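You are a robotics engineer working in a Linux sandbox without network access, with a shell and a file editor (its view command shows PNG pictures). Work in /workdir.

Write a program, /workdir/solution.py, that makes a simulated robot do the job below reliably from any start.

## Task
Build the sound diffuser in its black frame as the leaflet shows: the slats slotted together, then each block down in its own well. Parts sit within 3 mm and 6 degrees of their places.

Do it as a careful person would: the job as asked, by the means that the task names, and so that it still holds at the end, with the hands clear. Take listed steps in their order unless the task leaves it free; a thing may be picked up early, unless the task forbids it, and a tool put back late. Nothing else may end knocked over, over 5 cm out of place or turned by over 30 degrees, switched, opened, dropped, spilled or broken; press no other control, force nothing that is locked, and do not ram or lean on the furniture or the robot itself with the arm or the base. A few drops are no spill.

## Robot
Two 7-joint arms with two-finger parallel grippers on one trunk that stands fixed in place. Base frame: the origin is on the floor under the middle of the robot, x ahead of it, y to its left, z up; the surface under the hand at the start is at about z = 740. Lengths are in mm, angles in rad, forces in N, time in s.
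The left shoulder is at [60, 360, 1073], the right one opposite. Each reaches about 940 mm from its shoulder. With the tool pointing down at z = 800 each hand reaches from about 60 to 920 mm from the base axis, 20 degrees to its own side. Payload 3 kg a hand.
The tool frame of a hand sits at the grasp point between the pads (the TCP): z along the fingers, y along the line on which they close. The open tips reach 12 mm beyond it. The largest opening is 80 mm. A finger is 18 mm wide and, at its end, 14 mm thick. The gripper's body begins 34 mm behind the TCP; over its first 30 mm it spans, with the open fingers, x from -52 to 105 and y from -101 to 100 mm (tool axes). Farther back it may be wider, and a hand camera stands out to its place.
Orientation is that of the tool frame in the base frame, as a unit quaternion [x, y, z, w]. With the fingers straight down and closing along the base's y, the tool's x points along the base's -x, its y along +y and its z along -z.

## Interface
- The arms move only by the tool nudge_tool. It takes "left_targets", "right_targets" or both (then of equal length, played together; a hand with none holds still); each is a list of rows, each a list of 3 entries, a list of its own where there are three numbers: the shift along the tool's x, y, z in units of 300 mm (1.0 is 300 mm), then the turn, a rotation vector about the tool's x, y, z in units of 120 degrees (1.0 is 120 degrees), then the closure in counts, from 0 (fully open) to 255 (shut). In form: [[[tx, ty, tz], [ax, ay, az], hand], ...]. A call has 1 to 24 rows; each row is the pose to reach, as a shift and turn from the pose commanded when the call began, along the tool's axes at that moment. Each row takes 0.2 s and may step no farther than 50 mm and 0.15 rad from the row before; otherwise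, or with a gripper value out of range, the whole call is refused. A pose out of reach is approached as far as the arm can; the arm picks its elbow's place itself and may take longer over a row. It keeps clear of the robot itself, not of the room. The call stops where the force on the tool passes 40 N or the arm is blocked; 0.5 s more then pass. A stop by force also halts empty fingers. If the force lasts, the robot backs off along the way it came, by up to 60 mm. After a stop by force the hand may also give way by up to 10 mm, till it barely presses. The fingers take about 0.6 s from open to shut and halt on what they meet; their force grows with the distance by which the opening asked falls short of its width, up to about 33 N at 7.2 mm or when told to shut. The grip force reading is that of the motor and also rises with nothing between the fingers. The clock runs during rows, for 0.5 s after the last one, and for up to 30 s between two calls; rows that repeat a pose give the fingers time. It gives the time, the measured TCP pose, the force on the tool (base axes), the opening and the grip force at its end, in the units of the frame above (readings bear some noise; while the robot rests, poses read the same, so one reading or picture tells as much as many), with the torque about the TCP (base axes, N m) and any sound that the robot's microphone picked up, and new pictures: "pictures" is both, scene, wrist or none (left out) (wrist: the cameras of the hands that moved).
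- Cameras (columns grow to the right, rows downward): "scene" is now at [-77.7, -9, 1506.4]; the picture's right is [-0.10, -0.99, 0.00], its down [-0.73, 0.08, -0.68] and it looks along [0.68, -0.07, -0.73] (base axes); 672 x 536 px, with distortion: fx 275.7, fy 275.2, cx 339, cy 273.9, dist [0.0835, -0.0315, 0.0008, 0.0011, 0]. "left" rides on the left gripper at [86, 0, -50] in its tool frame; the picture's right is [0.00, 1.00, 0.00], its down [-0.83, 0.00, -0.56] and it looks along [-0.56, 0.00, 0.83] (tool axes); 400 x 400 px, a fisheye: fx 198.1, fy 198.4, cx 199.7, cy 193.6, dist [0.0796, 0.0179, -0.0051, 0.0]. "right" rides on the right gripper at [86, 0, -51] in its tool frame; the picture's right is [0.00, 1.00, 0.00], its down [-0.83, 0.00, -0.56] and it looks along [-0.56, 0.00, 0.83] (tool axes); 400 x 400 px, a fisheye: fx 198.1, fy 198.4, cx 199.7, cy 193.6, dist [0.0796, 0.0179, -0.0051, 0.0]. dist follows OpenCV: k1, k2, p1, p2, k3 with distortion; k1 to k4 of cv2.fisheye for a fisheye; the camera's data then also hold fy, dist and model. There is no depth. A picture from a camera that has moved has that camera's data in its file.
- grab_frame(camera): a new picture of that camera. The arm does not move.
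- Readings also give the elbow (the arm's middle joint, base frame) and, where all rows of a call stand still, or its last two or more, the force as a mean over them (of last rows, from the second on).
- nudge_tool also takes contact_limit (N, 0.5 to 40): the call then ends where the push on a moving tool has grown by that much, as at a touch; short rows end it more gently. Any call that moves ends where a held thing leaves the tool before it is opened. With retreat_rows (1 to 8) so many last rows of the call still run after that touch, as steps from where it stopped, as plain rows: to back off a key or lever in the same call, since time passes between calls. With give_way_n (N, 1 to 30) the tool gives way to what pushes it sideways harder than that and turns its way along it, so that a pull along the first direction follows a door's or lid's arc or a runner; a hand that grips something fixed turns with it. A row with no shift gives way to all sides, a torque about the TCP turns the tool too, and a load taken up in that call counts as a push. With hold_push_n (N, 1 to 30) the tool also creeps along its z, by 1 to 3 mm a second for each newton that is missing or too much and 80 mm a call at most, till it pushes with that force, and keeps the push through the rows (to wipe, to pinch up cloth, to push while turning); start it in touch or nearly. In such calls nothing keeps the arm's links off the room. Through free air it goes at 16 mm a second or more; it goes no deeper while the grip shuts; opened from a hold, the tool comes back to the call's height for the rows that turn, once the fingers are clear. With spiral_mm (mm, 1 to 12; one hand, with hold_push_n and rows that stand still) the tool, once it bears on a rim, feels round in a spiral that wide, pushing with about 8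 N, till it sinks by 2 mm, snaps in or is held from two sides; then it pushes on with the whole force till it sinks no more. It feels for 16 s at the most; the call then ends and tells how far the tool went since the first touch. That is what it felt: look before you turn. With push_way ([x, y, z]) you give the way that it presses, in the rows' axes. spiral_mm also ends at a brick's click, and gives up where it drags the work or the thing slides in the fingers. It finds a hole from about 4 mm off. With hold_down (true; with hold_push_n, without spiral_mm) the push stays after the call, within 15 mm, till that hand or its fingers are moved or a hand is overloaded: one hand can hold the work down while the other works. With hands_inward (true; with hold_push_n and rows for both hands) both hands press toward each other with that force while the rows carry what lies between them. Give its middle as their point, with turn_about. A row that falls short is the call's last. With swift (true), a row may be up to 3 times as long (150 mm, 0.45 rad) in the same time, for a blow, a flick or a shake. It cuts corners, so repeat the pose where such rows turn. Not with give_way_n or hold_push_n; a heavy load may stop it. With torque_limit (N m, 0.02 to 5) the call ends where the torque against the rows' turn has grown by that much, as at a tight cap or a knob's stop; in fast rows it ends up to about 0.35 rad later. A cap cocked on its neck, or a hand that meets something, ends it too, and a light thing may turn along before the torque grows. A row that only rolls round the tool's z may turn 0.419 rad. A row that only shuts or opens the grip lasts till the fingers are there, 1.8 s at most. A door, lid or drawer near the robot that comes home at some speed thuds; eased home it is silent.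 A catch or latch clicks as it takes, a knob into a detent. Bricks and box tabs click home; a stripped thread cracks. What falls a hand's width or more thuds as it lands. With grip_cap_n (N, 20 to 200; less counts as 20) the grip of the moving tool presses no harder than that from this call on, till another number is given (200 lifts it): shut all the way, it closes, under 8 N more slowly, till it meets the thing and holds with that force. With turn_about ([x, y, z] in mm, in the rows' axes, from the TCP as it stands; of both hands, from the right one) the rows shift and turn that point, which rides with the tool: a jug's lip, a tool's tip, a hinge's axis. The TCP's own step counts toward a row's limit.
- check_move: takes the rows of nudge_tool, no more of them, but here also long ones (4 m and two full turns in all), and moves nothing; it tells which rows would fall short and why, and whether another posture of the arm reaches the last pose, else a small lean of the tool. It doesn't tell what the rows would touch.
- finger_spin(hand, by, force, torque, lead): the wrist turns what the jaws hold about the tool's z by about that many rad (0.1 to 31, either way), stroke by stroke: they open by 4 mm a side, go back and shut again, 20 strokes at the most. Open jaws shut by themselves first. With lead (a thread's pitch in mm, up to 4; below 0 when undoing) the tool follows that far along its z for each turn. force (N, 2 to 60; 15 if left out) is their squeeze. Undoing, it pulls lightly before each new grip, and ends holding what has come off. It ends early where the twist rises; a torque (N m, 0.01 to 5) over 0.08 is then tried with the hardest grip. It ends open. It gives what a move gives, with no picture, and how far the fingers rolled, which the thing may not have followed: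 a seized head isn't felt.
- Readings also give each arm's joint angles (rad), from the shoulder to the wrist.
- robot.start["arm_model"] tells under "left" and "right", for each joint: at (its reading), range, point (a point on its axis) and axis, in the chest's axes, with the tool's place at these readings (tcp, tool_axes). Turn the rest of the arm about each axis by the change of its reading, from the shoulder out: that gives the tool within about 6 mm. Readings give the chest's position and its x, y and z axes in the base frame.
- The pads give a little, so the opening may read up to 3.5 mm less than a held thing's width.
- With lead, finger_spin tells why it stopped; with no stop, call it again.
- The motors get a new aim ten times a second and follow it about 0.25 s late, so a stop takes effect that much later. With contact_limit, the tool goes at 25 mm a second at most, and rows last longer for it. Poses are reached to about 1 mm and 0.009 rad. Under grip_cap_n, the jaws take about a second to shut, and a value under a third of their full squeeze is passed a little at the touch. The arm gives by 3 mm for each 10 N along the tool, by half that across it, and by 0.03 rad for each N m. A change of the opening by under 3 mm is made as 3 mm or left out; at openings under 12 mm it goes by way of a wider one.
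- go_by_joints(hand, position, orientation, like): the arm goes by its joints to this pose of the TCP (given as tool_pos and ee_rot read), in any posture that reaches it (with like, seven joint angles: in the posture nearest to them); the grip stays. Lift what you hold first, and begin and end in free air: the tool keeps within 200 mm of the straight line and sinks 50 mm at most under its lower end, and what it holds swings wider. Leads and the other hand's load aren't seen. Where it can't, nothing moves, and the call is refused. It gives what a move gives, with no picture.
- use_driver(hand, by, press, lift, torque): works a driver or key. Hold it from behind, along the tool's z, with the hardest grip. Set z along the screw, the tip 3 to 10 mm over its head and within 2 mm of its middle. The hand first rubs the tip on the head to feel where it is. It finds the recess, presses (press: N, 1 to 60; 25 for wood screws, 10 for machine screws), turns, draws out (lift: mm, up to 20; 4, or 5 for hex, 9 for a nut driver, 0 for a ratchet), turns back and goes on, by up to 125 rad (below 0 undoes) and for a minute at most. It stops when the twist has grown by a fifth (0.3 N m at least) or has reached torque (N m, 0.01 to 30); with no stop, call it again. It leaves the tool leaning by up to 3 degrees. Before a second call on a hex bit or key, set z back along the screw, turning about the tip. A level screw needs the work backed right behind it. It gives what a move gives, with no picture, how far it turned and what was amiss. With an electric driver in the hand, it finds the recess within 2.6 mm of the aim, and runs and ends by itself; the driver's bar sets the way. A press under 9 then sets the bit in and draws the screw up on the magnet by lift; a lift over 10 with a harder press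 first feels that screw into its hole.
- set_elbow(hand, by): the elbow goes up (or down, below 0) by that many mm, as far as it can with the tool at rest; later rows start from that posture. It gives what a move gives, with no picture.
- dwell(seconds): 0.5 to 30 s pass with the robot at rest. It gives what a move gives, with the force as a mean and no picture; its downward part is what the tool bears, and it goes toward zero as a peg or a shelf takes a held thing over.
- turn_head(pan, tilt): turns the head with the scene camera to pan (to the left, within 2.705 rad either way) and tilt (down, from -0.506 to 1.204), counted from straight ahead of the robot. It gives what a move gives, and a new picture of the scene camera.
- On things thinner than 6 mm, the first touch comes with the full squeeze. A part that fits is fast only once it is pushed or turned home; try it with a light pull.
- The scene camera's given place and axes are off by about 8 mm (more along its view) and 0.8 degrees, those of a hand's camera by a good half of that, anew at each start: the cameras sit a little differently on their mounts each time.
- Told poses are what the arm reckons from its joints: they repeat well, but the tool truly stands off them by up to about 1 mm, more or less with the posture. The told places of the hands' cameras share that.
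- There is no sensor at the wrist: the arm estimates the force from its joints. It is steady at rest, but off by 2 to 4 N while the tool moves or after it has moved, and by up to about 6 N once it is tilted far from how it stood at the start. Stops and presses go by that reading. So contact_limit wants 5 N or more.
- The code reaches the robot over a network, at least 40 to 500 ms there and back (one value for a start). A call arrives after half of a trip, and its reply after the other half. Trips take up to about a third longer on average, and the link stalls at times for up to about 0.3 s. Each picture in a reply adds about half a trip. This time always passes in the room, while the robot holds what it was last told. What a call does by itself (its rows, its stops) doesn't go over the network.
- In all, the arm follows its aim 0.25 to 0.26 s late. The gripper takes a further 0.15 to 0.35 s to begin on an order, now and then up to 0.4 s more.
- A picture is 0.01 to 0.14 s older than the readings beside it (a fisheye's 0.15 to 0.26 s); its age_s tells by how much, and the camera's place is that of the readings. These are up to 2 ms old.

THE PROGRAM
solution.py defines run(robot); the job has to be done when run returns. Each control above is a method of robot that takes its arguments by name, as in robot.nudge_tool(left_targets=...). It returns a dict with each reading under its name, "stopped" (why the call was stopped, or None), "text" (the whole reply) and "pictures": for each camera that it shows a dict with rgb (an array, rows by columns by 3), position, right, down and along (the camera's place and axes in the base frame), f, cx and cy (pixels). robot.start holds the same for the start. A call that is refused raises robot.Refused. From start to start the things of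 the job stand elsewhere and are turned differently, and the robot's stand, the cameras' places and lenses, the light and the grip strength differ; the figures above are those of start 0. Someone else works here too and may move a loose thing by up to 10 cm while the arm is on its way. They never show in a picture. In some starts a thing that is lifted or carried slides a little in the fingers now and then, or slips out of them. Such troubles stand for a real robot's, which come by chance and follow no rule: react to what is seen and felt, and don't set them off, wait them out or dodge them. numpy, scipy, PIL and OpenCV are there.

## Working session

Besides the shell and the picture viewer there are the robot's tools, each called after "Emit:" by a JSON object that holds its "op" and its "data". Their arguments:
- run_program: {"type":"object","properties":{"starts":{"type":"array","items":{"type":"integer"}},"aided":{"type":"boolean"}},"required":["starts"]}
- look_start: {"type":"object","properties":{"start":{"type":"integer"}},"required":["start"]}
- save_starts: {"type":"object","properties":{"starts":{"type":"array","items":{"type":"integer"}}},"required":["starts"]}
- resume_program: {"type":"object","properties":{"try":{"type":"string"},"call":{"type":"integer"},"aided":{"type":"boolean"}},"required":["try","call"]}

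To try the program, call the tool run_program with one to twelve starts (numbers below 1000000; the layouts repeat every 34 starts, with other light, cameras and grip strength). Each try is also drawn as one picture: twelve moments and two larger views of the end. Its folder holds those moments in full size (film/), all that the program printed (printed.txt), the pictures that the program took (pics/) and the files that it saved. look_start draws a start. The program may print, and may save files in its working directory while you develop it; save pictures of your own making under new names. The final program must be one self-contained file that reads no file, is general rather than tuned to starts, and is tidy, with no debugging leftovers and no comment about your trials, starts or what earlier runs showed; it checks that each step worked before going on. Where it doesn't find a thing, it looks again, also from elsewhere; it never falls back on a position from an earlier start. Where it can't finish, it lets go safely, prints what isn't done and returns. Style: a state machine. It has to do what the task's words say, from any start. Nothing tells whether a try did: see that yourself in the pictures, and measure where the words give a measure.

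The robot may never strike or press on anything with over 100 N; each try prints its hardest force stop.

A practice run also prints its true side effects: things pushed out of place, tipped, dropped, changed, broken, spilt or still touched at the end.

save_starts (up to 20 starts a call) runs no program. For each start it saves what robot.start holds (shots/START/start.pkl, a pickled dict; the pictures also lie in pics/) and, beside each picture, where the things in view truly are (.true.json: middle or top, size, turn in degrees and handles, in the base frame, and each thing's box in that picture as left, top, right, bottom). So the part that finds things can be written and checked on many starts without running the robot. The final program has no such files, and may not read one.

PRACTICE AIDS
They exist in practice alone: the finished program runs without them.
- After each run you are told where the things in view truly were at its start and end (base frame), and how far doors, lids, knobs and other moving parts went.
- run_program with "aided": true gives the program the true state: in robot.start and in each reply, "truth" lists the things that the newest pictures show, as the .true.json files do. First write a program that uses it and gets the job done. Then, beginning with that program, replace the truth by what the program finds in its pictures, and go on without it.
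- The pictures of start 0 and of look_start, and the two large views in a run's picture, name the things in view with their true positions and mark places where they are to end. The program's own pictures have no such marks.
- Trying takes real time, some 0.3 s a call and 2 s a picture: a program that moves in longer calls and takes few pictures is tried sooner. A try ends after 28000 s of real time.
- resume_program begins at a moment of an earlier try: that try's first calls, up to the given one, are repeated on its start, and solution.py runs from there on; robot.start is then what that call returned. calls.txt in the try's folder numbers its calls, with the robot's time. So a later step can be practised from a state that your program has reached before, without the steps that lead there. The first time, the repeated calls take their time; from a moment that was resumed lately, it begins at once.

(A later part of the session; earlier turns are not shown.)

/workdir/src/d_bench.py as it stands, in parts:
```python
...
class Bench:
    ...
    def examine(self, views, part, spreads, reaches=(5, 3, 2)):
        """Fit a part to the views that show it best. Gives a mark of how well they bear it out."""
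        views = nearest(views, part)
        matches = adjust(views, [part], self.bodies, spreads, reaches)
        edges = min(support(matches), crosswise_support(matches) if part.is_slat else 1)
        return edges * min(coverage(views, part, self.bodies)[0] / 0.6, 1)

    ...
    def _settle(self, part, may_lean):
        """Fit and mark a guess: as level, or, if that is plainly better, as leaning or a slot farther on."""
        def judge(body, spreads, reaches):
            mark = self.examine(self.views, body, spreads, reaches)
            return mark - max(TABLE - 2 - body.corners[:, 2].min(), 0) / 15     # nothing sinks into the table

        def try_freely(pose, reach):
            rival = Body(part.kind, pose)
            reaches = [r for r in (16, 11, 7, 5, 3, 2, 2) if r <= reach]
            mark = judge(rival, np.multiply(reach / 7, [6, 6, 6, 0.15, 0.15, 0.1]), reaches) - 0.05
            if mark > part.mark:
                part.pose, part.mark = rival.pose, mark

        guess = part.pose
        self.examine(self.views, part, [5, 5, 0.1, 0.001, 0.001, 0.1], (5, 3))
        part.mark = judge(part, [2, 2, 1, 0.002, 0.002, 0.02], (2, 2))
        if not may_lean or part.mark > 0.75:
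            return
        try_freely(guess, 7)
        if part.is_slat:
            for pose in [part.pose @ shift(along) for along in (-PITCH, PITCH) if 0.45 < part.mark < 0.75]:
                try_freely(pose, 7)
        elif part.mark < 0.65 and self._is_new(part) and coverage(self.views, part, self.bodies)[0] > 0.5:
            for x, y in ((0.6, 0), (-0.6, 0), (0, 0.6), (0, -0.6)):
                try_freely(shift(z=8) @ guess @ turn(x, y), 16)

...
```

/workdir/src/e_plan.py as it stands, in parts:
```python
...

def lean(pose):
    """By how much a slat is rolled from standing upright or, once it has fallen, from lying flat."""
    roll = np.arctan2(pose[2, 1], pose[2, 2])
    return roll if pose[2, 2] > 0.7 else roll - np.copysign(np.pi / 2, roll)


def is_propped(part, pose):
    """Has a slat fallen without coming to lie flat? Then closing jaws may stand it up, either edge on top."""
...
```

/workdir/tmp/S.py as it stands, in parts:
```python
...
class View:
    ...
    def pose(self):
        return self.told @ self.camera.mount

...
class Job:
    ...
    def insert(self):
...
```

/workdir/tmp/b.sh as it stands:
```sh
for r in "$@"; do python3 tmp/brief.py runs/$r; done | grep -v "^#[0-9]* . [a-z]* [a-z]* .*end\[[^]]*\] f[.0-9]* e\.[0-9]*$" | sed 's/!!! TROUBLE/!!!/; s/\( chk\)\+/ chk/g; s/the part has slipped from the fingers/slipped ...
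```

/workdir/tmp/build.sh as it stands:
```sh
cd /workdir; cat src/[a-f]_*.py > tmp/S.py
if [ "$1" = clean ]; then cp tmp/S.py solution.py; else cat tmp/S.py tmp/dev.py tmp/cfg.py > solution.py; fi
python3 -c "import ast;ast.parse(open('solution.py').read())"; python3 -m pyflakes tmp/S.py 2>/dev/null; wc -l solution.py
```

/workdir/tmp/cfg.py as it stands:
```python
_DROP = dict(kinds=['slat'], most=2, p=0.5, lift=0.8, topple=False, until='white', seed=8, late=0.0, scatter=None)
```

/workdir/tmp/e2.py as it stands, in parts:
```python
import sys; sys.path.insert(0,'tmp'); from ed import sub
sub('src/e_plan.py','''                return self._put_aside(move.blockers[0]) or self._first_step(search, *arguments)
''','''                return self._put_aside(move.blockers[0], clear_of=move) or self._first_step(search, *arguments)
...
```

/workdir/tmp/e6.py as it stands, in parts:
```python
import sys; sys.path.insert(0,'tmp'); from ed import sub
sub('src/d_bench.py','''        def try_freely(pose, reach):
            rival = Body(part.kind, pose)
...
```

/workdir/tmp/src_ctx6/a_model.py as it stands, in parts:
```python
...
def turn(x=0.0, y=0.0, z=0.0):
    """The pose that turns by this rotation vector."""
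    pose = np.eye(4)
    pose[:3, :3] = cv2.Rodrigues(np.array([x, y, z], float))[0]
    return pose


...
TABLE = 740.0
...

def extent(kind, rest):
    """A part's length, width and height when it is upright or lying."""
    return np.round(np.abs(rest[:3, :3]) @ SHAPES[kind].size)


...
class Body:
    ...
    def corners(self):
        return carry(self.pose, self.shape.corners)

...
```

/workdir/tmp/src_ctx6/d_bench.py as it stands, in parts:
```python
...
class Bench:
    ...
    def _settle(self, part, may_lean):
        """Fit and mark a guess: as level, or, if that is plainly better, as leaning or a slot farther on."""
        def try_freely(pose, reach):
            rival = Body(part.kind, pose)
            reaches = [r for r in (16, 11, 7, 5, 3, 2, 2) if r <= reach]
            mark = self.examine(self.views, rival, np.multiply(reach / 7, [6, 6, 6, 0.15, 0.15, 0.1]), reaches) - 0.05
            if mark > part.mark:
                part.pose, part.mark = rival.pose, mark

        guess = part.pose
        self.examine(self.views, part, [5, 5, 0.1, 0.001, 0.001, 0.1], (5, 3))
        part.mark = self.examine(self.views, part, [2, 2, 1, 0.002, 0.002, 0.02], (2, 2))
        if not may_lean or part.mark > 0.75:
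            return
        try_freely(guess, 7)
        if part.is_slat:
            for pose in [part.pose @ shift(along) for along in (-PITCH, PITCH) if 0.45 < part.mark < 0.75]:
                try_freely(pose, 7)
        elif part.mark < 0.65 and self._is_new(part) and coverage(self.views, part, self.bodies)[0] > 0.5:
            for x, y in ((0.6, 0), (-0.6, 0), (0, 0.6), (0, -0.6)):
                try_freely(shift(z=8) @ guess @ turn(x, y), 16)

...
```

```bash
cd /workdir; (OMP_NUM_THREADS=1 timeout 500 python3 tmp/t34.py 0 > tmp/o1.txt 2>&1 &) ; OMP_NUM_THREADS=1 timeout 500 python3 tmp/t34.py 1 > tmp/o2.txt 2>&1; sleep 30; cat tmp/o1.txt tmp/o2.txt | grep new | sed 's/start//; s/  */ /g; s/up-/up/' | sort -t'u' -k2.5 | cut -c1-120 | awk -F'up' '{split($2,a," "); if (a[2]>0.4 && a[2]<0.76) print}'; pgrep -af t34
```

```text
025_82 133 long [743. -83. 773.] up1.0 0.41 [0.41 0.42 0.43 0.47 0.49 0.9 ] new
025_73 220 short [690. 96. 759.] up1.0 0.41 [0.41 0.44 0.46 0.48 0.5 0.87] new
025_76 201 short [ 791. -108. 764.] up1.0 0.41 [0.41 0.47 0.47 0.47 0.54 0.92] new
025_82 179 long [ 638. -234. 754.] up0.0 0.43 [0.43 0.21 0.37 0.49 0.65 0.94] new
025_73 201 short [690. 41. 759.] up1.0 0.43 [0.45 0.43 0.43 0.43 0.43 0.91] new
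025_73 197 short [695. 143. 761.] up0.9 0.45 [0.51 0.43 0.44 0.44 0.49 0.86] new
016_53 118 long [438. 386. 743.] up0.3 0.57 [0.68 0.71 0.73 0.79 0.84 0.98] new
026_91 100 long [493. 390. 743.] up0.3 0.58 [0.78 0.67 0.75 0.75 0.77 0.98] new
026_91 123 long [493. 391. 742.] up0.0 0.66 [0.67 0.7 0.74 0.8 0.84 0.98] new
013_54 158 long [768. 201. 751.] up0.5 0.66 [0.88 0.68 0.7 0.71 0.71 0.97] new
016_53 197 long [442. 383. 741.] up0.0 0.69 [0.7 0.73 0.81 0.84 0.89 0.98] new
025_82 129 short [447. 289. 740.] up0.1 0.69 [0.87 0.79 0.8 0.8 0.8 0.99] new
025_82 104 short [447. 244. 743.] up0.0 0.72 [0.72 0.72 0.81 0.86 0.89 0.98] new
025_76 83 long [741. -9. 781.] up1.0 0.73 [0.9 0.71 0.73 0.73 0.73 0.94] new
016_57 72 long [805. 309. 760.] up0.3 0.74 [0.8 0.74 0.74 0.74 0.74 0.96] new
026_88 98 long [765. 75. 772.] up0.1 0.74 [0.85 0.72 0.72 0.74 0.74 0.97] new
025_73 168 short [657. 338. 751.] up0.4 0.74 [0.85 0.8 0.8 0.8 0.8 0.97] new
016_61 71 long [841. 157. 751.] up0.4 0.75 [0.75 0.88 0.89 0.89 0.9 0.89] new
026_88 75 long [767. 76. 772.] up0.2 0.75 [0.85 0.75 0.75 0.75 0.76 0.97] new
```

```bash
cd /workdir; cat > tmp/e7.py <<'E'
import sys; sys.path.insert(0,'tmp'); from ed import sub
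sub('src/d_bench.py','''        def judge(body, spreads, reaches):
            mark = self.examine(self.views, body, spreads, reaches)
            return mark - max(TABLE - 2 - body.corners[:, 2].min(), 0) / 15     # nothing sinks into the table

''','',
'''            mark = judge(rival, np.multiply(reach / 7, [6, 6, 6, 0.15, 0.15, 0.1]), reaches) - 0.05
            if mark > part.mark:
                part.pose, part.mark = rival.pose, mark
''','''            mark = self.examine(self.views, rival, np.multiply(reach / 7, [6, 6, 6, 0.15, 0.15, 0.1]), reaches) - 0.05
            if part.is_slat and rival.pose[2, 3] < TABLE + 5.5:         # too low to lean on anything
                rival.pose = rival.pose @ turn(x=-lean(rival.pose))
            if mark > part.mark:
                part.pose, part.mark = rival.pose, mark
''','''        part.mark = judge(part, [2, 2, 1, 0.002, 0.002, 0.02], (2, 2))
''','''        part.mark = self.examine(self.views, part, [2, 2, 1, 0.002, 0.002, 0.02], (2, 2))
''')
L='''def lean(pose):
    """By how much a slat is rolled from standing upright or, once it has fallen, from lying flat."""
    roll = np.arctan2(pose[2, 1], pose[2, 2])
    return roll if pose[2, 2] > 0.7 else roll - np.copysign(np.pi / 2, roll)


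'''
sub('src/e_plan.py',L,'')
sub('src/a_model.py','''def extent(kind, rest):''',L+'''def extent(kind, rest):''')
E
python3 tmp/e7.py; sh tmp/build.sh; (OMP_NUM_THREADS=1 python3 tmp/t21.py 026_start91:100 > tmp/o1.txt &); OMP_NUM_THREADS=1 python3 tmp/t21.py 026_start91:123; sleep 10; cat tmp/o1.txt
```

```text
1899 solution.py
026_start91:123 {'long slat': 1} 42s
    long slat [493.2  390.44 742.14] [90.    0.02 90.33] 0.74
    long slat [492.88 390.52 744.5 ] [90.    0.58 89.95] 0.67
    long slat [492.9  390.51 744.37] [90.    0.55 89.96] 0.66
    long slat [777.7  -47.87 822.37] [164.85   0.09  90.01] 0.59
    long slat [ 750.15 -129.45  748.66] [-104.66   -1.28   -0.46] 0.59
  -> [('long slat', '[493.15 390.14 741.16] [90.    0.22 90.11]', np.float64(0.67))]
026_start91:100 {'long slat': 1} 42s
    long slat [492.71 390.39 744.  ] [90.    1.14 89.7 ] 0.68
    long slat [492.78 390.36 743.77] [90.    1.01 89.75] 0.67
    long slat [492.83 390.34 743.59] [90.    0.92 89.78] 0.67
    long slat [734.69 145.79 742.2 ] [ -90.      1.38 -179.26] 0.55
    long slat [775.59 148.91 748.27] [-104.9     1.39 -178.62] 0.55
  -> [('long slat', '[492.98 390.06 743.14] [90.    0.41 90.  ]', np.float64(0.71))]
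```

```bash
cd /workdir; echo "_DROP = dict(kinds=['block'], most=3, p=0.35, lift=0.5, topple=True, until=None, seed=9, late=0.3, scatter=(12, 5, (40, 60)))" > tmp/cfg.py; sh tmp/build.sh
```

```text
1899 solution.py
```

Emit:
{"op": "run_program", "data": {"starts": [92,93,94,95,96,103]}}

```text
start 92: the program ran to its end; ended at 1482 s after 548 calls; force stops 0; side effects: none; picture: runs/027_start92/film.png
truly, at the start (base frame, mm): long slat middle [684.0, 255.0, 758.0], turned -90.0 degrees; long slat middle [720.0, 255.0, 758.0], turned -90.0 degrees; short slat middle [540.0, 255.0, 758.0], turned -90.0 degrees; short slat middle [576.0, 255.0, 758.0], turned -90.0 degrees; short slat middle [612.0, 255.0, 758.0], turned -90.0 degrees; short slat middle [648.0, 255.0, 758.0], turned -90.0 degrees; white wooden block middle [561.0, -367.0, 766.0], turned -91.0 degrees; white wooden block middle [495.0, -220.0, 762.0], turned -81.0 degrees; white wooden block middle [430.0, -320.0, 762.0], turned 158.0 degrees; white wooden block middle [631.0, -368.0, 766.0], turned -91.0 degrees; orange wooden block middle [632.0, -298.0, 776.0], turned -91.0 degrees; orange wooden block middle [633.0, -228.0, 776.0], turned -91.0 degrees; orange wooden block middle [701.0, -369.0, 776.0], turned -91.0 degrees; orange wooden block middle [702.0, -299.0, 776.0], turned -91.0 degrees; green wooden block middle [703.0, -229.0, 786.0], turned -91.0 degrees; green wooden block middle [771.0, -370.0, 786.0], turned -91.0 degrees
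truly, at the end (base frame, mm): long slat middle [635.0, -40.0, 772.0], turned -90.0 degrees; long slat middle [590.0, -40.0, 772.0], turned -90.0 degrees; short slat middle [613.0, 28.0, 772.0], turned 179.0 degrees; short slat middle [612.0, -17.0, 772.0], turned 0.0 degrees; short slat middle [612.0, -62.0, 772.0], turned -1.0 degrees; white wooden block middle [567.0, -39.0, 780.0], turned -91.0 degrees; white wooden block middle [611.0, -130.0, 780.0], turned 180.0 degrees; white wooden block middle [568.0, 50.0, 780.0], turned -91.0 degrees; orange wooden block middle [656.0, -85.0, 790.0], turned -90.0 degrees; orange wooden block middle [567.0, -129.0, 790.0], turned -179.0 degrees; orange wooden block middle [613.0, 50.0, 790.0], turned -91.0 degrees; orange wooden block middle [568.0, 6.0, 790.0], turned -90.0 degrees; green wooden block middle [657.0, 50.0, 800.0], turned -91.0 degrees; green wooden block middle [657.0, -130.0, 800.0], turned -91.0 degrees; green wooden block middle [612.0, -84.0, 800.0], turned -90.0 degrees; brown wooden block middle [612.0, 5.0, 810.0], turned -90.0 degrees
Trouble: the part has slipped from the fingers.
Trouble: the part has slipped from the fingers.
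Trouble: the part has slipped from the fingers.
Trouble: the brown block does not sit right.
Trouble: no way is seen to place a brown block.
Trouble: no way is seen to place a brown block.
Not done: brown block, row 1, column 3; brown block, row 3, column 4.

start 93: the program ran to its end; ended at 1381 s after 536 calls; force stops 0; side effects: none; picture: runs/027_start93/film.png
truly, at the start (base frame, mm): long slat middle [734.0, 255.0, 758.0], turned -90.0 degrees; long slat middle [770.0, 255.0, 758.0], turned -90.0 degrees; short slat middle [590.0, 255.0, 758.0], turned -90.0 degrees; short slat middle [626.0, 255.0, 758.0], turned -90.0 degrees; short slat middle [662.0, 255.0, 758.0], turned -90.0 degrees; short slat middle [698.0, 255.0, 758.0], turned -90.0 degrees; white wooden block middle [605.0, -383.0, 766.0], turned -94.0 degrees; white wooden block middle [492.0, -270.0, 762.0], turned 46.0 degrees; white wooden block middle [601.0, -274.0, 766.0], turned 102.0 degrees; white wooden block middle [674.0, -388.0, 766.0], turned -94.0 degrees; orange wooden block middle [679.0, -319.0, 776.0], turned -94.0 degrees; orange wooden block middle [684.0, -249.0, 776.0], turned -94.0 degrees; orange wooden block middle [744.0, -393.0, 776.0], turned -94.0 degrees; orange wooden block middle [749.0, -324.0, 776.0], turned -94.0 degrees; green wooden block middle [754.0, -254.0, 786.0], turned -94.0 degrees; green wooden block middle [814.0, -398.0, 786.0], turned -94.0 degrees
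truly, at the end (base frame, mm): long slat middle [682.0, -40.0, 772.0], turned -90.0 degrees; short slat middle [660.0, 27.0, 772.0], turned 180.0 degrees; short slat middle [660.0, -18.0, 772.0], turned 0.0 degrees; short slat middle [660.0, -62.0, 772.0], turned 0.0 degrees; short slat middle [660.0, -108.0, 772.0], turned 0.0 degrees; white wooden block middle [660.0, -130.0, 780.0], turned -90.0 degrees; white wooden block middle [614.0, 50.0, 780.0], turned 90.0 degrees; white wooden block middle [705.0, 5.0, 780.0], turned 90.0 degrees; white wooden block middle [615.0, -40.0, 780.0], turned -90.0 degrees; orange wooden block middle [615.0, 5.0, 790.0], turned -180.0 degrees; orange wooden block middle [704.0, -85.0, 790.0], turned -90.0 degrees; orange wooden block middle [660.0, 50.0, 790.0], turned -90.0 degrees; orange wooden block middle [615.0, -130.0, 790.0], turned 0.0 degrees; green wooden block middle [705.0, 51.0, 800.0], turned -90.0 degrees; green wooden block middle [706.0, -130.0, 800.0], turned -90.0 degrees; green wooden block middle [659.0, -84.0, 800.0], turned -90.0 degrees
Trouble: the fingers have missed the white block.
Trouble: the part has slipped from the fingers.
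Trouble: the part has slipped from the fingers.
Trouble: the part has slipped from the fingers.
Trouble: the part has slipped from the fingers.
The diffuser is built.

start 94: the program ran to its end; ended at 1605 s after 562 calls; force stops 0; side effects: none; picture: runs/027_start94/film.png
truly, at the start (base frame, mm): long slat middle [734.0, 255.0, 758.0], turned -90.0 degrees; long slat middle [770.0, 255.0, 758.0], turned -90.0 degrees; short slat middle [590.0, 255.0, 758.0], turned -90.0 degrees; short slat middle [626.0, 255.0, 758.0], turned -90.0 degrees; short slat middle [662.0, 255.0, 758.0], turned -90.0 degrees; short slat middle [698.0, 255.0, 758.0], turned -90.0 degrees; white wooden block middle [615.0, -367.0, 766.0], turned -91.0 degrees; white wooden block middle [533.0, -242.0, 762.0], turned 82.0 degrees; white wooden block middle [626.0, -286.0, 766.0], turned 68.0 degrees; white wooden block middle [685.0, -368.0, 766.0], turned -91.0 degrees; orange wooden block middle [686.0, -299.0, 776.0], turned -91.0 degrees; orange wooden block middle [688.0, -229.0, 776.0], turned -91.0 degrees; orange wooden block middle [755.0, -370.0, 776.0], turned -91.0 degrees; orange wooden block middle [756.0, -300.0, 776.0], turned -91.0 degrees; green wooden block middle [758.0, -230.0, 786.0], turned -91.0 degrees; green wooden block middle [825.0, -371.0, 786.0], turned -91.0 degrees
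truly, at the end (base frame, mm): long slat middle [683.0, -42.0, 772.0], turned -90.0 degrees; short slat middle [660.0, 26.0, 772.0], turned -180.0 degrees; short slat middle [661.0, -19.0, 772.0], turned -180.0 degrees; short slat middle [661.0, -65.0, 772.0], turned -180.0 degrees; short slat middle [661.0, -110.0, 772.0], turned 0.0 degrees; white wooden block middle [705.0, 3.0, 780.0], turned -90.0 degrees; white wooden block middle [662.0, -132.0, 780.0], turned 90.0 degrees; white wooden block middle [615.0, -42.0, 780.0], turned -180.0 degrees; white wooden block middle [616.0, 49.0, 780.0], turned -90.0 degrees; orange wooden block middle [706.0, -87.0, 790.0], turned -90.0 degrees; orange wooden block middle [660.0, 49.0, 790.0], turned -90.0 degrees; orange wooden block middle [615.0, 3.0, 790.0], turned -89.0 degrees; orange wooden block middle [616.0, -133.0, 790.0], turned -90.0 degrees; green wooden block middle [706.0, 49.0, 800.0], turned -89.0 degrees; green wooden block middle [707.0, -132.0, 800.0], turned -89.0 degrees; green wooden block middle [661.0, -87.0, 800.0], turned -89.0 degrees
Trouble: the part has slipped from the fingers.
Trouble: the part has slipped from the fingers.
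Trouble: the part has slipped from the fingers.
Trouble: the fingers have missed the white block.
Trouble: the fingers have missed the white block.
Trouble: the fingers have missed the white block.
Trouble: the white block is not where it was set down.
The diffuser is built.

start 95: the program ran to its end; ended at 1272 s after 484 calls; force stops 0; side effects: diffuser block11 on the floor; picture: runs/027_start95/film.png
truly, at the start (base frame, mm): long slat middle [784.0, 155.0, 758.0], turned -90.0 degrees; long slat middle [820.0, 155.0, 758.0], turned -90.0 degrees; short slat middle [640.0, 155.0, 758.0], turned -90.0 degrees; short slat middle [676.0, 155.0, 758.0], turned -90.0 degrees; short slat middle [712.0, 155.0, 758.0], turned -90.0 degrees; short slat middle [748.0, 155.0, 758.0], turned -90.0 degrees; white wooden block middle [658.0, -470.0, 766.0], turned -89.0 degrees; white wooden block middle [556.0, -269.0, 762.0], turned 93.0 degrees; white wooden block middle [543.0, -335.0, 762.0], turned 39.0 degrees; white wooden block middle [728.0, -469.0, 766.0], turned -89.0 degrees; orange wooden block middle [727.0, -399.0, 776.0], turned -89.0 degrees; orange wooden block middle [727.0, -329.0, 776.0], turned -89.0 degrees; orange wooden block middle [798.0, -469.0, 776.0], turned -89.0 degrees; orange wooden block middle [797.0, -399.0, 776.0], turned -89.0 degrees; green wooden block middle [797.0, -329.0, 786.0], turned -89.0 degrees; green wooden block middle [868.0, -468.0, 786.0], turned -89.0 degrees
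truly, at the end (base frame, mm): long slat middle [734.0, -140.0, 772.0], turned -90.0 degrees; long slat middle [689.0, -140.0, 772.0], turned -90.0 degrees; short slat middle [712.0, -72.0, 772.0], turned -180.0 degrees; short slat middle [712.0, -117.0, 772.0], turned -180.0 degrees; short slat middle [712.0, -162.0, 772.0], turned -180.0 degrees; short slat middle [712.0, -207.0, 772.0], turned 0.0 degrees; white wooden block middle [666.0, -139.0, 780.0], turned -180.0 degrees; white wooden block middle [756.0, -95.0, 780.0], turned 90.0 degrees; white wooden block middle [712.0, -230.0, 780.0], turned 0.0 degrees; white wooden block middle [666.0, -50.0, 780.0], turned -90.0 degrees; orange wooden block middle [758.0, -185.0, 790.0], turned -90.0 degrees; orange wooden block middle [711.0, -50.0, 790.0], turned -90.0 degrees; orange wooden block middle [667.0, -96.0, 790.0], turned -90.0 degrees; orange wooden block middle [667.0, -230.0, 790.0], turned -90.0 degrees; green wooden block middle [756.0, -50.0, 800.0], turned -90.0 degrees; green wooden block middle [711.0, -184.0, 800.0], turned -90.0 degrees
Trouble: the part has slipped from the fingers.
Trouble: the part has slipped from the fingers.
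Trouble: no way is seen to place a brown block.
Trouble: no way is seen to place a brown block.
Not done: brown block, row 3, column 4.

start 96: the program ran to its end; ended at 1247 s after 504 calls; force stops 0; side effects: none; picture: runs/027_start96/film.png
truly, at the start (base frame, mm): long slat middle [684.0, 305.0, 758.0], turned -90.0 degrees; long slat middle [720.0, 305.0, 758.0], turned -90.0 degrees; short slat middle [540.0, 305.0, 758.0], turned -90.0 degrees; short slat middle [576.0, 305.0, 758.0], turned -90.0 degrees; short slat middle [612.0, 305.0, 758.0], turned -90.0 degrees; short slat middle [648.0, 305.0, 758.0], turned -90.0 degrees; white wooden block middle [555.0, -325.0, 766.0], turned -90.0 degrees; white wooden block middle [418.0, -175.0, 762.0], turned -171.0 degrees; white wooden block middle [488.0, -165.0, 762.0], turned 112.0 degrees; white wooden block middle [625.0, -325.0, 766.0], turned -90.0 degrees; orange wooden block middle [625.0, -255.0, 776.0], turned -90.0 degrees; orange wooden block middle [625.0, -185.0, 776.0], turned -90.0 degrees; orange wooden block middle [695.0, -325.0, 776.0], turned -90.0 degrees; orange wooden block middle [695.0, -255.0, 776.0], turned -90.0 degrees; green wooden block middle [695.0, -185.0, 786.0], turned -90.0 degrees; green wooden block middle [765.0, -325.0, 786.0], turned -90.0 degrees
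truly, at the end (base frame, mm): long slat middle [633.0, 10.0, 772.0], turned -90.0 degrees; long slat middle [587.0, 11.0, 772.0], turned -90.0 degrees; short slat middle [610.0, 78.0, 772.0], turned 180.0 degrees; short slat middle [610.0, 33.0, 772.0], turned 0.0 degrees; short slat middle [610.0, -12.0, 772.0], turned 0.0 degrees; short slat middle [610.0, -57.0, 772.0], turned 0.0 degrees; white wooden block middle [655.0, 56.0, 780.0], turned -90.0 degrees; white wooden block middle [609.0, -79.0, 780.0], turned 90.0 degrees; white wooden block middle [565.0, 100.0, 780.0], turned 90.0 degrees; white wooden block middle [565.0, 10.0, 780.0], turned -90.0 degrees; orange wooden block middle [611.0, 101.0, 790.0], turned 0.0 degrees; orange wooden block middle [656.0, -34.0, 790.0], turned -90.0 degrees; orange wooden block middle [565.0, 55.0, 790.0], turned -90.0 degrees; orange wooden block middle [565.0, -80.0, 790.0], turned -90.0 degrees; green wooden block middle [655.0, 100.0, 800.0], turned -90.0 degrees; green wooden block middle [656.0, -80.0, 800.0], turned -90.0 degrees
Trouble: the part has slipped from the fingers.
Trouble: the part has slipped from the fingers.
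Trouble: the part has slipped from the fingers.
Trouble: the part has slipped from the fingers.
The diffuser is built.

start 103: the program ran to its end; ended at 1181 s after 496 calls; force stops 0; side effects: none; picture: runs/027_start103/film.png
truly, at the start (base frame, mm): long slat middle [684.0, 155.0, 758.0], turned -90.0 degrees; long slat middle [720.0, 155.0, 758.0], turned -90.0 degrees; short slat middle [540.0, 155.0, 758.0], turned -90.0 degrees; short slat middle [576.0, 155.0, 758.0], turned -90.0 degrees; short slat middle [612.0, 155.0, 758.0], turned -90.0 degrees; short slat middle [648.0, 155.0, 758.0], turned -90.0 degrees; white wooden block middle [557.0, -463.0, 766.0], turned -91.0 degrees; white wooden block middle [559.0, -393.0, 766.0], turned -91.0 degrees; white wooden block middle [453.0, -299.0, 762.0], turned 76.0 degrees; white wooden block middle [627.0, -465.0, 766.0], turned -91.0 degrees; orange wooden block middle [629.0, -395.0, 776.0], turned -91.0 degrees; orange wooden block middle [631.0, -325.0, 776.0], turned -91.0 degrees; orange wooden block middle [697.0, -466.0, 776.0], turned -91.0 degrees; orange wooden block middle [699.0, -396.0, 776.0], turned -91.0 degrees; green wooden block middle [701.0, -326.0, 786.0], turned -91.0 degrees; green wooden block middle [767.0, -468.0, 786.0], turned -91.0 degrees
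truly, at the end (base frame, mm): long slat middle [633.0, -140.0, 772.0], turned -90.0 degrees; short slat middle [611.0, -72.0, 772.0], turned 0.0 degrees; short slat middle [611.0, -117.0, 772.0], turned 180.0 degrees; short slat middle [611.0, -162.0, 772.0], turned 0.0 degrees; short slat middle [610.0, -207.0, 772.0], turned 180.0 degrees; white wooden block middle [566.0, -50.0, 780.0], turned -90.0 degrees; white wooden block middle [611.0, -230.0, 780.0], turned -90.0 degrees; white wooden block middle [566.0, -139.0, 780.0], turned -180.0 degrees; white wooden block middle [656.0, -95.0, 780.0], turned -91.0 degrees; orange wooden block middle [655.0, -184.0, 790.0], turned -90.0 degrees; orange wooden block middle [610.0, -50.0, 790.0], turned -90.0 degrees; orange wooden block middle [566.0, -95.0, 790.0], turned -90.0 degrees; orange wooden block middle [565.0, -230.0, 790.0], turned -90.0 degrees; green wooden block middle [655.0, -51.0, 800.0], turned -90.0 degrees; green wooden block middle [655.0, -230.0, 800.0], turned -90.0 degrees; green wooden block middle [611.0, -184.0, 800.0], turned -90.0 degrees
Trouble: the part has slipped from the fingers.
Trouble: the part has slipped from the fingers.
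Trouble: the part has slipped from the fingers.
Trouble: the white block is not where it was set down.
The diffuser is built.
```

```bash
cd /workdir && sh tmp/b.sh 027_start92 && wc -l src/*.py
```

```text
runs/027_start92
 f.89 f.34 SURVEY f.76 miss{}
#172 R white r 3 c 1 l-0 y90: e.85 DROP [487.5, -210.1, 865.5] 
 #177 !!! slipped SURVEY f.72 miss{white: 1} J0.87+white block [ 488.5 -215.9 757.2][178.5 88.3 -75.4] 0.87
#211 R aside white l-45 y90 o6: e.87 g.70(-1,2,7deg) e.61
#258 R orange r 2 c 1 l-0 y0: e.92 DROP [618.9, -29.2, 924.3] 
 #263 !!! slipped SURVEY f.83 miss{orange: 1} J0.96+orange block [ 476.9 -201.5 757.4][-149.1 88.2 -45.8] 0.96
#314 R aside orange l-40 y90 o6: e.89 g.88 e.85
#392 L brn r 1 c 3 l-0 y180: e.85 DROP [589.4, -15.0, 963.7] 
 #401 !!! slipped SURVEY f.63 miss{brown: 1} J0.86+brown block [652.1 -40.1 800.8][ 13. 76.9 -169.7] 0.86
#422 L brn r 2 c 2 l-0 y180: e.68 g.61 f.78 g.54 f.65 end[-0.4 -0.3 -0.1] f.67 e.83 chk
#460 L brn r 3 c 4 l-0 y180: e.91 g.72(1,3,-2deg) f.68 g.48 f.6 end[ 0.4 -0.9 5.9] g.52(-2,-0,3deg) f.71 g.65(-1,8,1deg) f.63 end[ 1.5 0.2 -0.2] f.66 e.12 
 #487 !!! the brown block does not sit right SURVEY f.71 miss{brown: 1} SURVEY f.6 miss{brown: 1} 
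 #514 !!! no way is seen to place a brown block SURVEY f.7 miss{brown: 1} J0.12- J0.02- J0.01- SURVEY f.64 miss{brown: 1} 
 #543 !!! no way is seen to place a brown block
  292 src/a_model.py
  335 src/b_vision.py
  176 src/c_arm.py
  285 src/d_bench.py
  310 src/e_plan.py
  378 src/f_job.py
 1776 total
```

```bash
cd /workdir && cat src/f_job.py
```

```text
# ---------------------------------------------------------------------------------------------
# The job
# ---------------------------------------------------------------------------------------------

class State(Enum):
    FIND_FRAME = auto()     # look for the frame
    CALIBRATE = auto()      # calibrate both hand cameras on it
    SURVEY = auto()         # look for the loose parts
    LOOK_CLOSER = auto()    # make sure of a part that has fallen or shows badly
    PLAN = auto()           # choose the next move
    APPROACH = auto()       # go over the part and see that it is still there
    GRASP = auto()
    CARRY = auto()          # bring it over its goal and see how it lies in the fingers
    HAND_OVER = auto()      # pass a slat that lay flat to the other hand
    ALIGN = auto()          # measure part and frame again, just over the seat
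    INSERT = auto()
    BACK_OUT = auto()       # draw back a part that has caught on an edge
    SET_DOWN = auto()       # put the part on the table
    RELEASE = auto()
    TIP_OVER = auto()       # lay a slat flat that may stand on its head
    CHECK = auto()          # see that the part is where it was meant to go
    INSPECT = auto()        # look the finished diffuser over
    RECOVER = auto()        # get clear after something has gone wrong
    FINISH = auto()
    DONE = auto()


class Job:
    """The state machine. Each state is the method of its name, which returns the next state."""
    MOST_TROUBLES, MOST_MOVES = 30, 80
    # Where the cameras look for parts, from the frame's middle toward each arm's side: x, y, yaw.
    ROUNDS = (((-200, 260, 0), (-20, 340, 0), (90, 250, 0)),
              ((-30, 40, 0), (-230, 90, -60), (-40, 210, -90), (90, 110, -30), (30, 420, 50), (-200, 470, 50)))
    # Where a part that has caught on an edge is tried next, in its own axes.
    FEELING = ((0, 0), (0, 0), (0.9, 0.6), (-0.9, -0.6), (-0.9, 0.6), (0.9, -0.6), (0, 1.3), (0, -1.3))

    def __init__(self, robot):
        self.robot = robot
        self.arms = [Arm(robot, "left"), Arm(robot, "right")]
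        self.bench = Bench()
        self.planner = Planner(self.bench, self.arms, self.is_feasible)
        self.move = self.held = self.trouble_spot = None
        self.calibrated = self.putting_back = False
        self.troubles = self.moves = self.tries = self.round = 0

    def run(self):
        state = State.FIND_FRAME
        while state is not State.DONE:
            try:
                state = getattr(self, state.name.lower())()
            except Dropped as error:
                self.bench.loose = [part for part in self.bench.loose if part is not self.held]
                self.held = None
                state = self.trouble(error)
            except (Blocked, self.robot.Refused) as error:
                state = self.trouble(error)

    def trouble(self, what, weight=1):
        print(f"Trouble: {what}.")
        self.troubles += weight
        self.trouble_spot = self.move and self.move.arm.pose[:2, 3]
        return State.RECOVER if self.troubles <= self.MOST_TROUBLES + 3 else State.FINISH

    # -- getting about --

    def above(self, arm, tool):
        """The tool pose, lifted till the hand and its load clear everything."""
        load = (self.held, self.move.grip) if self.held and arm is self.move.arm else ()
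        return raised(tool, self.bench.ceiling(self.held), *load)

    def rise(self, arm, picture=False):
        top = self.above(arm, arm.aim)
        if distance(top, arm.aim) > 1 or picture:
            arm.follow(arm.between(arm.aim, top, row=25) + [top] * 3 * picture, picture=picture)

    def park(self, arm):
        if distance(arm.aim, arm.home) > 30:
            with suppress(OutOfReach):
                self.rise(arm)
            arm.go_home()

    def other(self, arm):
        return self.arms[arm is self.arms[0]]

    def travel(self, arm, tool, picture=False):
        """Move to a tool pose, or to the place above it, keeping above everything."""
        self.park(self.other(arm))
        self.rise(arm)
        poses = [self.above(arm, pose) for pose in arm.between(arm.aim, self.above(arm, tool), row=40)]
        arm.follow(poses + poses[-1:] * 3 * picture, picture=picture)

    def look(self, arm, x, y, height, yaw=0.0):
        """A view from over this point, or from as near as the arm gets. Yaw is toward the arm's side."""
        tool = shift(x, y, TABLE + height) @ turn(z=arm.side * yaw * DEGREE) @ DOWN
        for _ in range(40):
            if arm.spare_reach(tool) < 25:
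                tool[:2, 3] += 10 * unit((arm.shoulder + (450, 0, 0) - tool[:3, 3])[:2])
        self.rise(arm)
        arm.opening = 80
        self.travel(arm, tool, picture=True)
        return arm.view()

    def look_closely(self, x, y):
        """Two low views of a spot, at right angles."""
        arm = self.nearer_arm(y)
        return [self.look(arm, x + 10, y, 170), self.look(arm, x, y - 10 * arm.side, 170, -90)]

    def look_near_frame(self, arm, x, y, height, yaw=0.0):
        """As look, but from the frame's middle, and with y toward the arm's own side."""
        middle = self.bench.frame.pose[:2, 3]
        return self.look(arm, middle[0] + x, middle[1] + arm.side * y, height, yaw)

    def nearer_arm(self, y):
        return self.arms[0 if y > 0 else 1]

    # -- finding things --

    def find_frame(self):
        for arm in self.arms:
            self.park(arm)
        for (x, y), arm in itertools.product(((640, 0), (540, 120), (680, 260), (480, 350)), self.arms):
            if self.bench.find_frame([self.look(arm, x, arm.side * y, 280)]):
                return State.SURVEY if self.calibrated else State.CALIBRATE
        print("The frame is nowhere to be seen.")
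        return State.FINISH

    def calibrate(self):
        for arm in self.arms:
            views = [self.look_near_frame(arm, *place) for place in
                     ((0, 90, 230, 0), (20, 10, 150, 0), (0, -30, 150, -90), (-20, 50, 160, 50))]
            if not self.bench.calibrate(views):
                return self.trouble(f"the {arm.name} camera does not show the frame as expected", weight=8)
        self.bench.find_leaflet(views[:2])
        self.calibrated = True
        return State.SURVEY

    def survey(self):
        bench = self.bench
        if self.round == 0:
            bench.views = [] if self.trouble_spot is None else self.look_closely(*self.trouble_spot)
        for arm in sorted(self.arms, key=lambda arm: -distance(arm.aim, arm.home)):
            bench.views += [self.look_near_frame(arm, x, y, 250, yaw) for x, y, yaw in self.ROUNDS[self.round]]
        bench.locate_frame(bench.views)
        bench.find_parts(anyhow=self.moves + self.round > 0)
        self.round, self.tries = self.round + 1, 0
        return State.LOOK_CLOSER

    def look_closer(self):
        bench = self.bench
        if bench.guesses and self.tries < bench.missing.total() + 3:
            bench.views += self.look_closely(*bench.guesses[0].pose[:2, 3])
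            missing = bench.missing.total()
            bench.judge_guess()
            self.tries += bench.missing.total() == missing
            return State.LOOK_CLOSER
        return State.SURVEY if bench.missing and self.round < len(self.ROUNDS) else State.PLAN

    # -- moving a part --

    def is_feasible(self, move):
        """Ask the robot whether the arm gets through a move, with the other arm out of its way."""
        self.park(self.other(move.arm))
        over_take, over_put = (raised(tool, self.bench.ceiling(), move.part, move.grip)
                               for tool in (move.take, move.put))
        return (move.arm.can_pass([over_take, move.take, over_take, over_put, move.put])
                and (move.onward is None or self.is_feasible(move.onward)))

    def plan(self):
        if self.moves == 0:
            self.bench.holders = [Body("holder", part.pose) for part in self.bench.loose if part.is_slat]
        if not self.bench.open_seats:
            return State.INSPECT
        if self.troubles >= self.MOST_TROUBLES or self.moves >= self.MOST_MOVES:
            return State.FINISH
        self.move, self.tries, self.putting_back = self.planner.next_move(), 0, False
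        if self.move is None:
            return self.trouble(f"no way is seen to place a {self.bench.open_seats[0].kind}", weight=8)
        self.moves += 1
        self.move.part.pose = self.move.start
        return State.APPROACH

    def approach(self):
        move, bench = self.move, self.bench
        move.arm.opening = move.opening
        self.travel(move.arm, move.take, picture=True)
        views = [move.arm.view()]
        if bench.examine(views, move.part, bench.NUDGED) < bench.PART_SEEN:
            bench.loose.remove(move.part)
            return self.trouble(f"the {move.part.kind} is not where it was")
        if any(bench.has_gone(views, part) for part in bench.loose if distance(part.pose, move.start) < 220):
            return self.trouble("something has been moved")
        move.start = move.part.pose
        return State.GRASP

    def close_on(self, move):
        """Shut the fingers. Tells whether they hold something as wide as the part."""
        try:
            move.arm.set_opening(0)
        except (Blocked, Dropped):          # a slat may jolt the hand, or turn between the jaws
            move.arm.set_opening(0)
        if move.part.is_slat:
            return (3 if move.slant else move.width - 3.5) < move.arm.width < move.width + 1.5
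        return -3.5 < move.arm.width - move.width < 1.5 + BLOCK * abs(move.slant)

    def grasp(self):
        move, arm = self.move, self.move.arm
        tool = move.take
        before = shift(*30 * (np.array([0, 0, 1]) - tool[2, 1] * tool[:3, 1])) @ tool
        arm.move(self.above(arm, before))
        # A flat slat is so low that the finger tips feel for what it lies on.
        feel = 5 if move.part.is_slat and not move.part.is_upright else 0
        if (arm.move(before, shift(z=feel) @ tool, touch=7)
                or (feel and arm.move(shift(z=-feel) @ tool, row=0.8, touch=7))):
            arm.move(shift(z=arm.pose[2, 3] + 0.7 - arm.aim[2, 3]) @ arm.aim)
        stopped = arm.pose[2, 3] > tool[2, 3] + 7
        if stopped or not self.close_on(move):
            self.planner.failed.append(tool)
            self.bench.loose.remove(move.part)
            return self.trouble(f"the fingers have {'met something near' if stopped else 'missed'} the {move.part.kind}")
        self.held = move.part
        return State.CARRY

    def measure(self, again=False):
        """Fit the held part, and the frame if it is to go there, to the hand's present picture."""
        move, bench = self.move, self.bench
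        views = [move.arm.view()]
        move.grip = bench.find_grip(views, self.held, move.grip, again)
        if move.seat:
            if not bench.locate_frame(views):
                raise Blocked("the frame is not where it was")
            move.goal = bench.frame.pose @ move.seat.pose

    def carry(self):
        move = self.move
        self.travel(move.arm, move.put, picture=True)
        if move.seat or move.onward or not self.held.is_slat:
            self.measure()
        return State.HAND_OVER if move.onward else State.ALIGN if move.seat else State.SET_DOWN

    def hand_over(self):
        giving, taking = self.move, self.move.onward
        giver, taker, tool = giving.arm, taking.arm, taking.take
        giver.move(giving.put)
        taker.opening = taking.opening
        taker.move(tool @ shift(z=-110), tool @ shift(z=-40))
        if taker.move(tool, touch=8) or not self.close_on(taking):
            taker.set_opening(taking.opening)
            taker.move(tool @ shift(z=-110))
            return self.trouble(f"the {taker.name} hand has missed the {self.held.kind}")
        self.move = taking
        giver.set_opening(giving.opening)
        giver.move(giver.aim @ shift(z=-70))
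        for arm in (giver, taker):
            self.park(arm)
        return State.CARRY

    def align(self):
        move, arm = self.move, self.move.arm
        hover = shift(z=entry_height(self.held) + 6) @ move.put
        arm.move(shift(z=arm.aim[2, 3] - hover[2, 3]) @ hover)
        if arm.move(hover, touch=8):
            self.tries += 3
            return State.BACK_OUT
        arm.move(hover, picture=True)
        self.measure(again=True)
        return State.INSERT

    def insert(self):
        move, arm = self.move, self.move.arm
        goal = move.goal @ shift(*self.FEELING[self.tries])

        def height():
            return (arm.pose @ inverse(move.grip))[2, 3] - goal[2, 3]

        way = [goal @ pose @ move.grip for pose in way_in(self.held, move.grip)]
        arm.move(way[0])
        stopped = arm.follow(way[1:], touch=14 if self.held.is_slat else 8)
        if not stopped or height() < entry_height(self.held) - 5:
            arm.move(shift(z=-5) @ goal @ move.grip, row=3.0, touch=22)
            arm.move(arm.pose)
            if height() < 4:
                return State.RELEASE
        return State.BACK_OUT

    def back_out(self):
        arm = self.move.arm
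        arm.move(shift(z=entry_height(self.held) + 5) @ arm.aim, row=10)
        self.tries += 1
        return State.CARRY if self.tries < len(self.FEELING) else self.trouble(f"the {self.held.kind} does not go in")

    def set_down(self):
        move, arm = self.move, self.move.arm
        tool = move.put
        self.travel(arm, tool)
        if not arm.move(shift(z=10) @ tool, touch=8):
            lowest = carry(move.goal, self.held.shape.corners)[:, 2].min()
            arm.move(shift(z=TABLE - 3 - lowest) @ tool, row=0.8, touch=6)
        if arm.pose[2, 3] > tool[2, 3] + (25 if self.held.is_slat else 6) and not self.putting_back:
            return self.trouble(f"there is no room for the {self.held.kind}")
        return State.RELEASE

    def release(self):
        move, arm = self.move, self.move.arm
        move.part.pose, self.held = move.goal, None
        if move.seat:
            self.bench.occupy(move.seat, move.part)
        arm.set_opening(max(move.width, arm.width) + Planner.RELEASE)
        if is_propped(move.part, move.start):
            return State.TIP_OVER
        self.rise(arm, picture=True)
        return State.RECOVER if self.putting_back else State.CHECK

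    def tip_over(self):
        move, arm = self.move, self.move.arm
        if move.start[2, 2] < 0:
            arm.move(shift(z=14) @ move.put, shift(z=14) @ move.put @ shift(y=24), touch=8)
        self.bench.loose.remove(move.part)
        self.trouble_spot = move.goal[:2, 3]
        return State.RECOVER

    def check(self):
        move, bench = self.move, self.bench
        views = [move.arm.view()]
        if not move.seat:
            if bench.examine(views, move.part, bench.NUDGED) < bench.PART_SEEN:
                return self.trouble(f"the {move.part.kind} is not where it was set down")
            return State.PLAN
        bench.track_frame(views)
        if not bench.confirm(views, move.seat):
            return self.trouble(f"the {move.part.kind} does not sit right")
        print(f"Placed: {move.seat.name}.")
        return State.PLAN

    # -- ending --

    def recover(self):
        for arm in self.arms:
            if arm.opening == 0 and not (self.held and arm is self.move.arm):
                arm.set_opening(min(max(arm.width + Planner.RELEASE, self.move.opening), 80))
            self.park(arm)
        if self.held:
            goal = self.move.start if self.putting_back else self.planner.resting_place(self.move)
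            self.move, self.putting_back = replace(self.move, goal=goal, seat=None, onward=None), True
            return State.CARRY
        self.round = 0
        if self.troubles >= self.MOST_TROUBLES:
            return State.FINISH
        return State.SURVEY if self.calibrated else State.FIND_FRAME

    def inspect(self):
        bench = self.bench
        arm = self.nearer_arm(bench.frame.pose[1, 3])
        views = [self.look_near_frame(arm, 0, y, 220, yaw) for y, yaw in ((0, 0), (-10, -90), (-120, -90))]
        bench.locate_frame(views)
        in_sight = [seat for seat in bench.seats
                    if not seat.part.is_slat and coverage(views, seat.part, bench.bodies)[1] > 0.15]
        if all([bench.confirm(views, seat) for seat in in_sight]):
            return State.FINISH
        return self.trouble("not every part sits right", weight=4)

    def finish(self):
        for arm in self.arms:
            try:
                if self.held and arm is self.move.arm:
                    self.held = None
                    arm.move(shift(z=TABLE + 15 - arm.aim[2, 3]) @ arm.aim, touch=7)
                if arm.opening == 0:
                    arm.set_opening(min(arm.width + Planner.RELEASE, 80))
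                self.park(arm)
            except (Dropped, Blocked, self.robot.Refused) as error:
                print(f"The {arm.name} hand is not parked: {error}.")
        undone = [seat.name for seat in self.bench.open_seats]
        print("Not done: " + "; ".join(undone) + "." if undone else "The diffuser is built.")
        return State.DONE


def run(robot):
    Job(robot).run()
```

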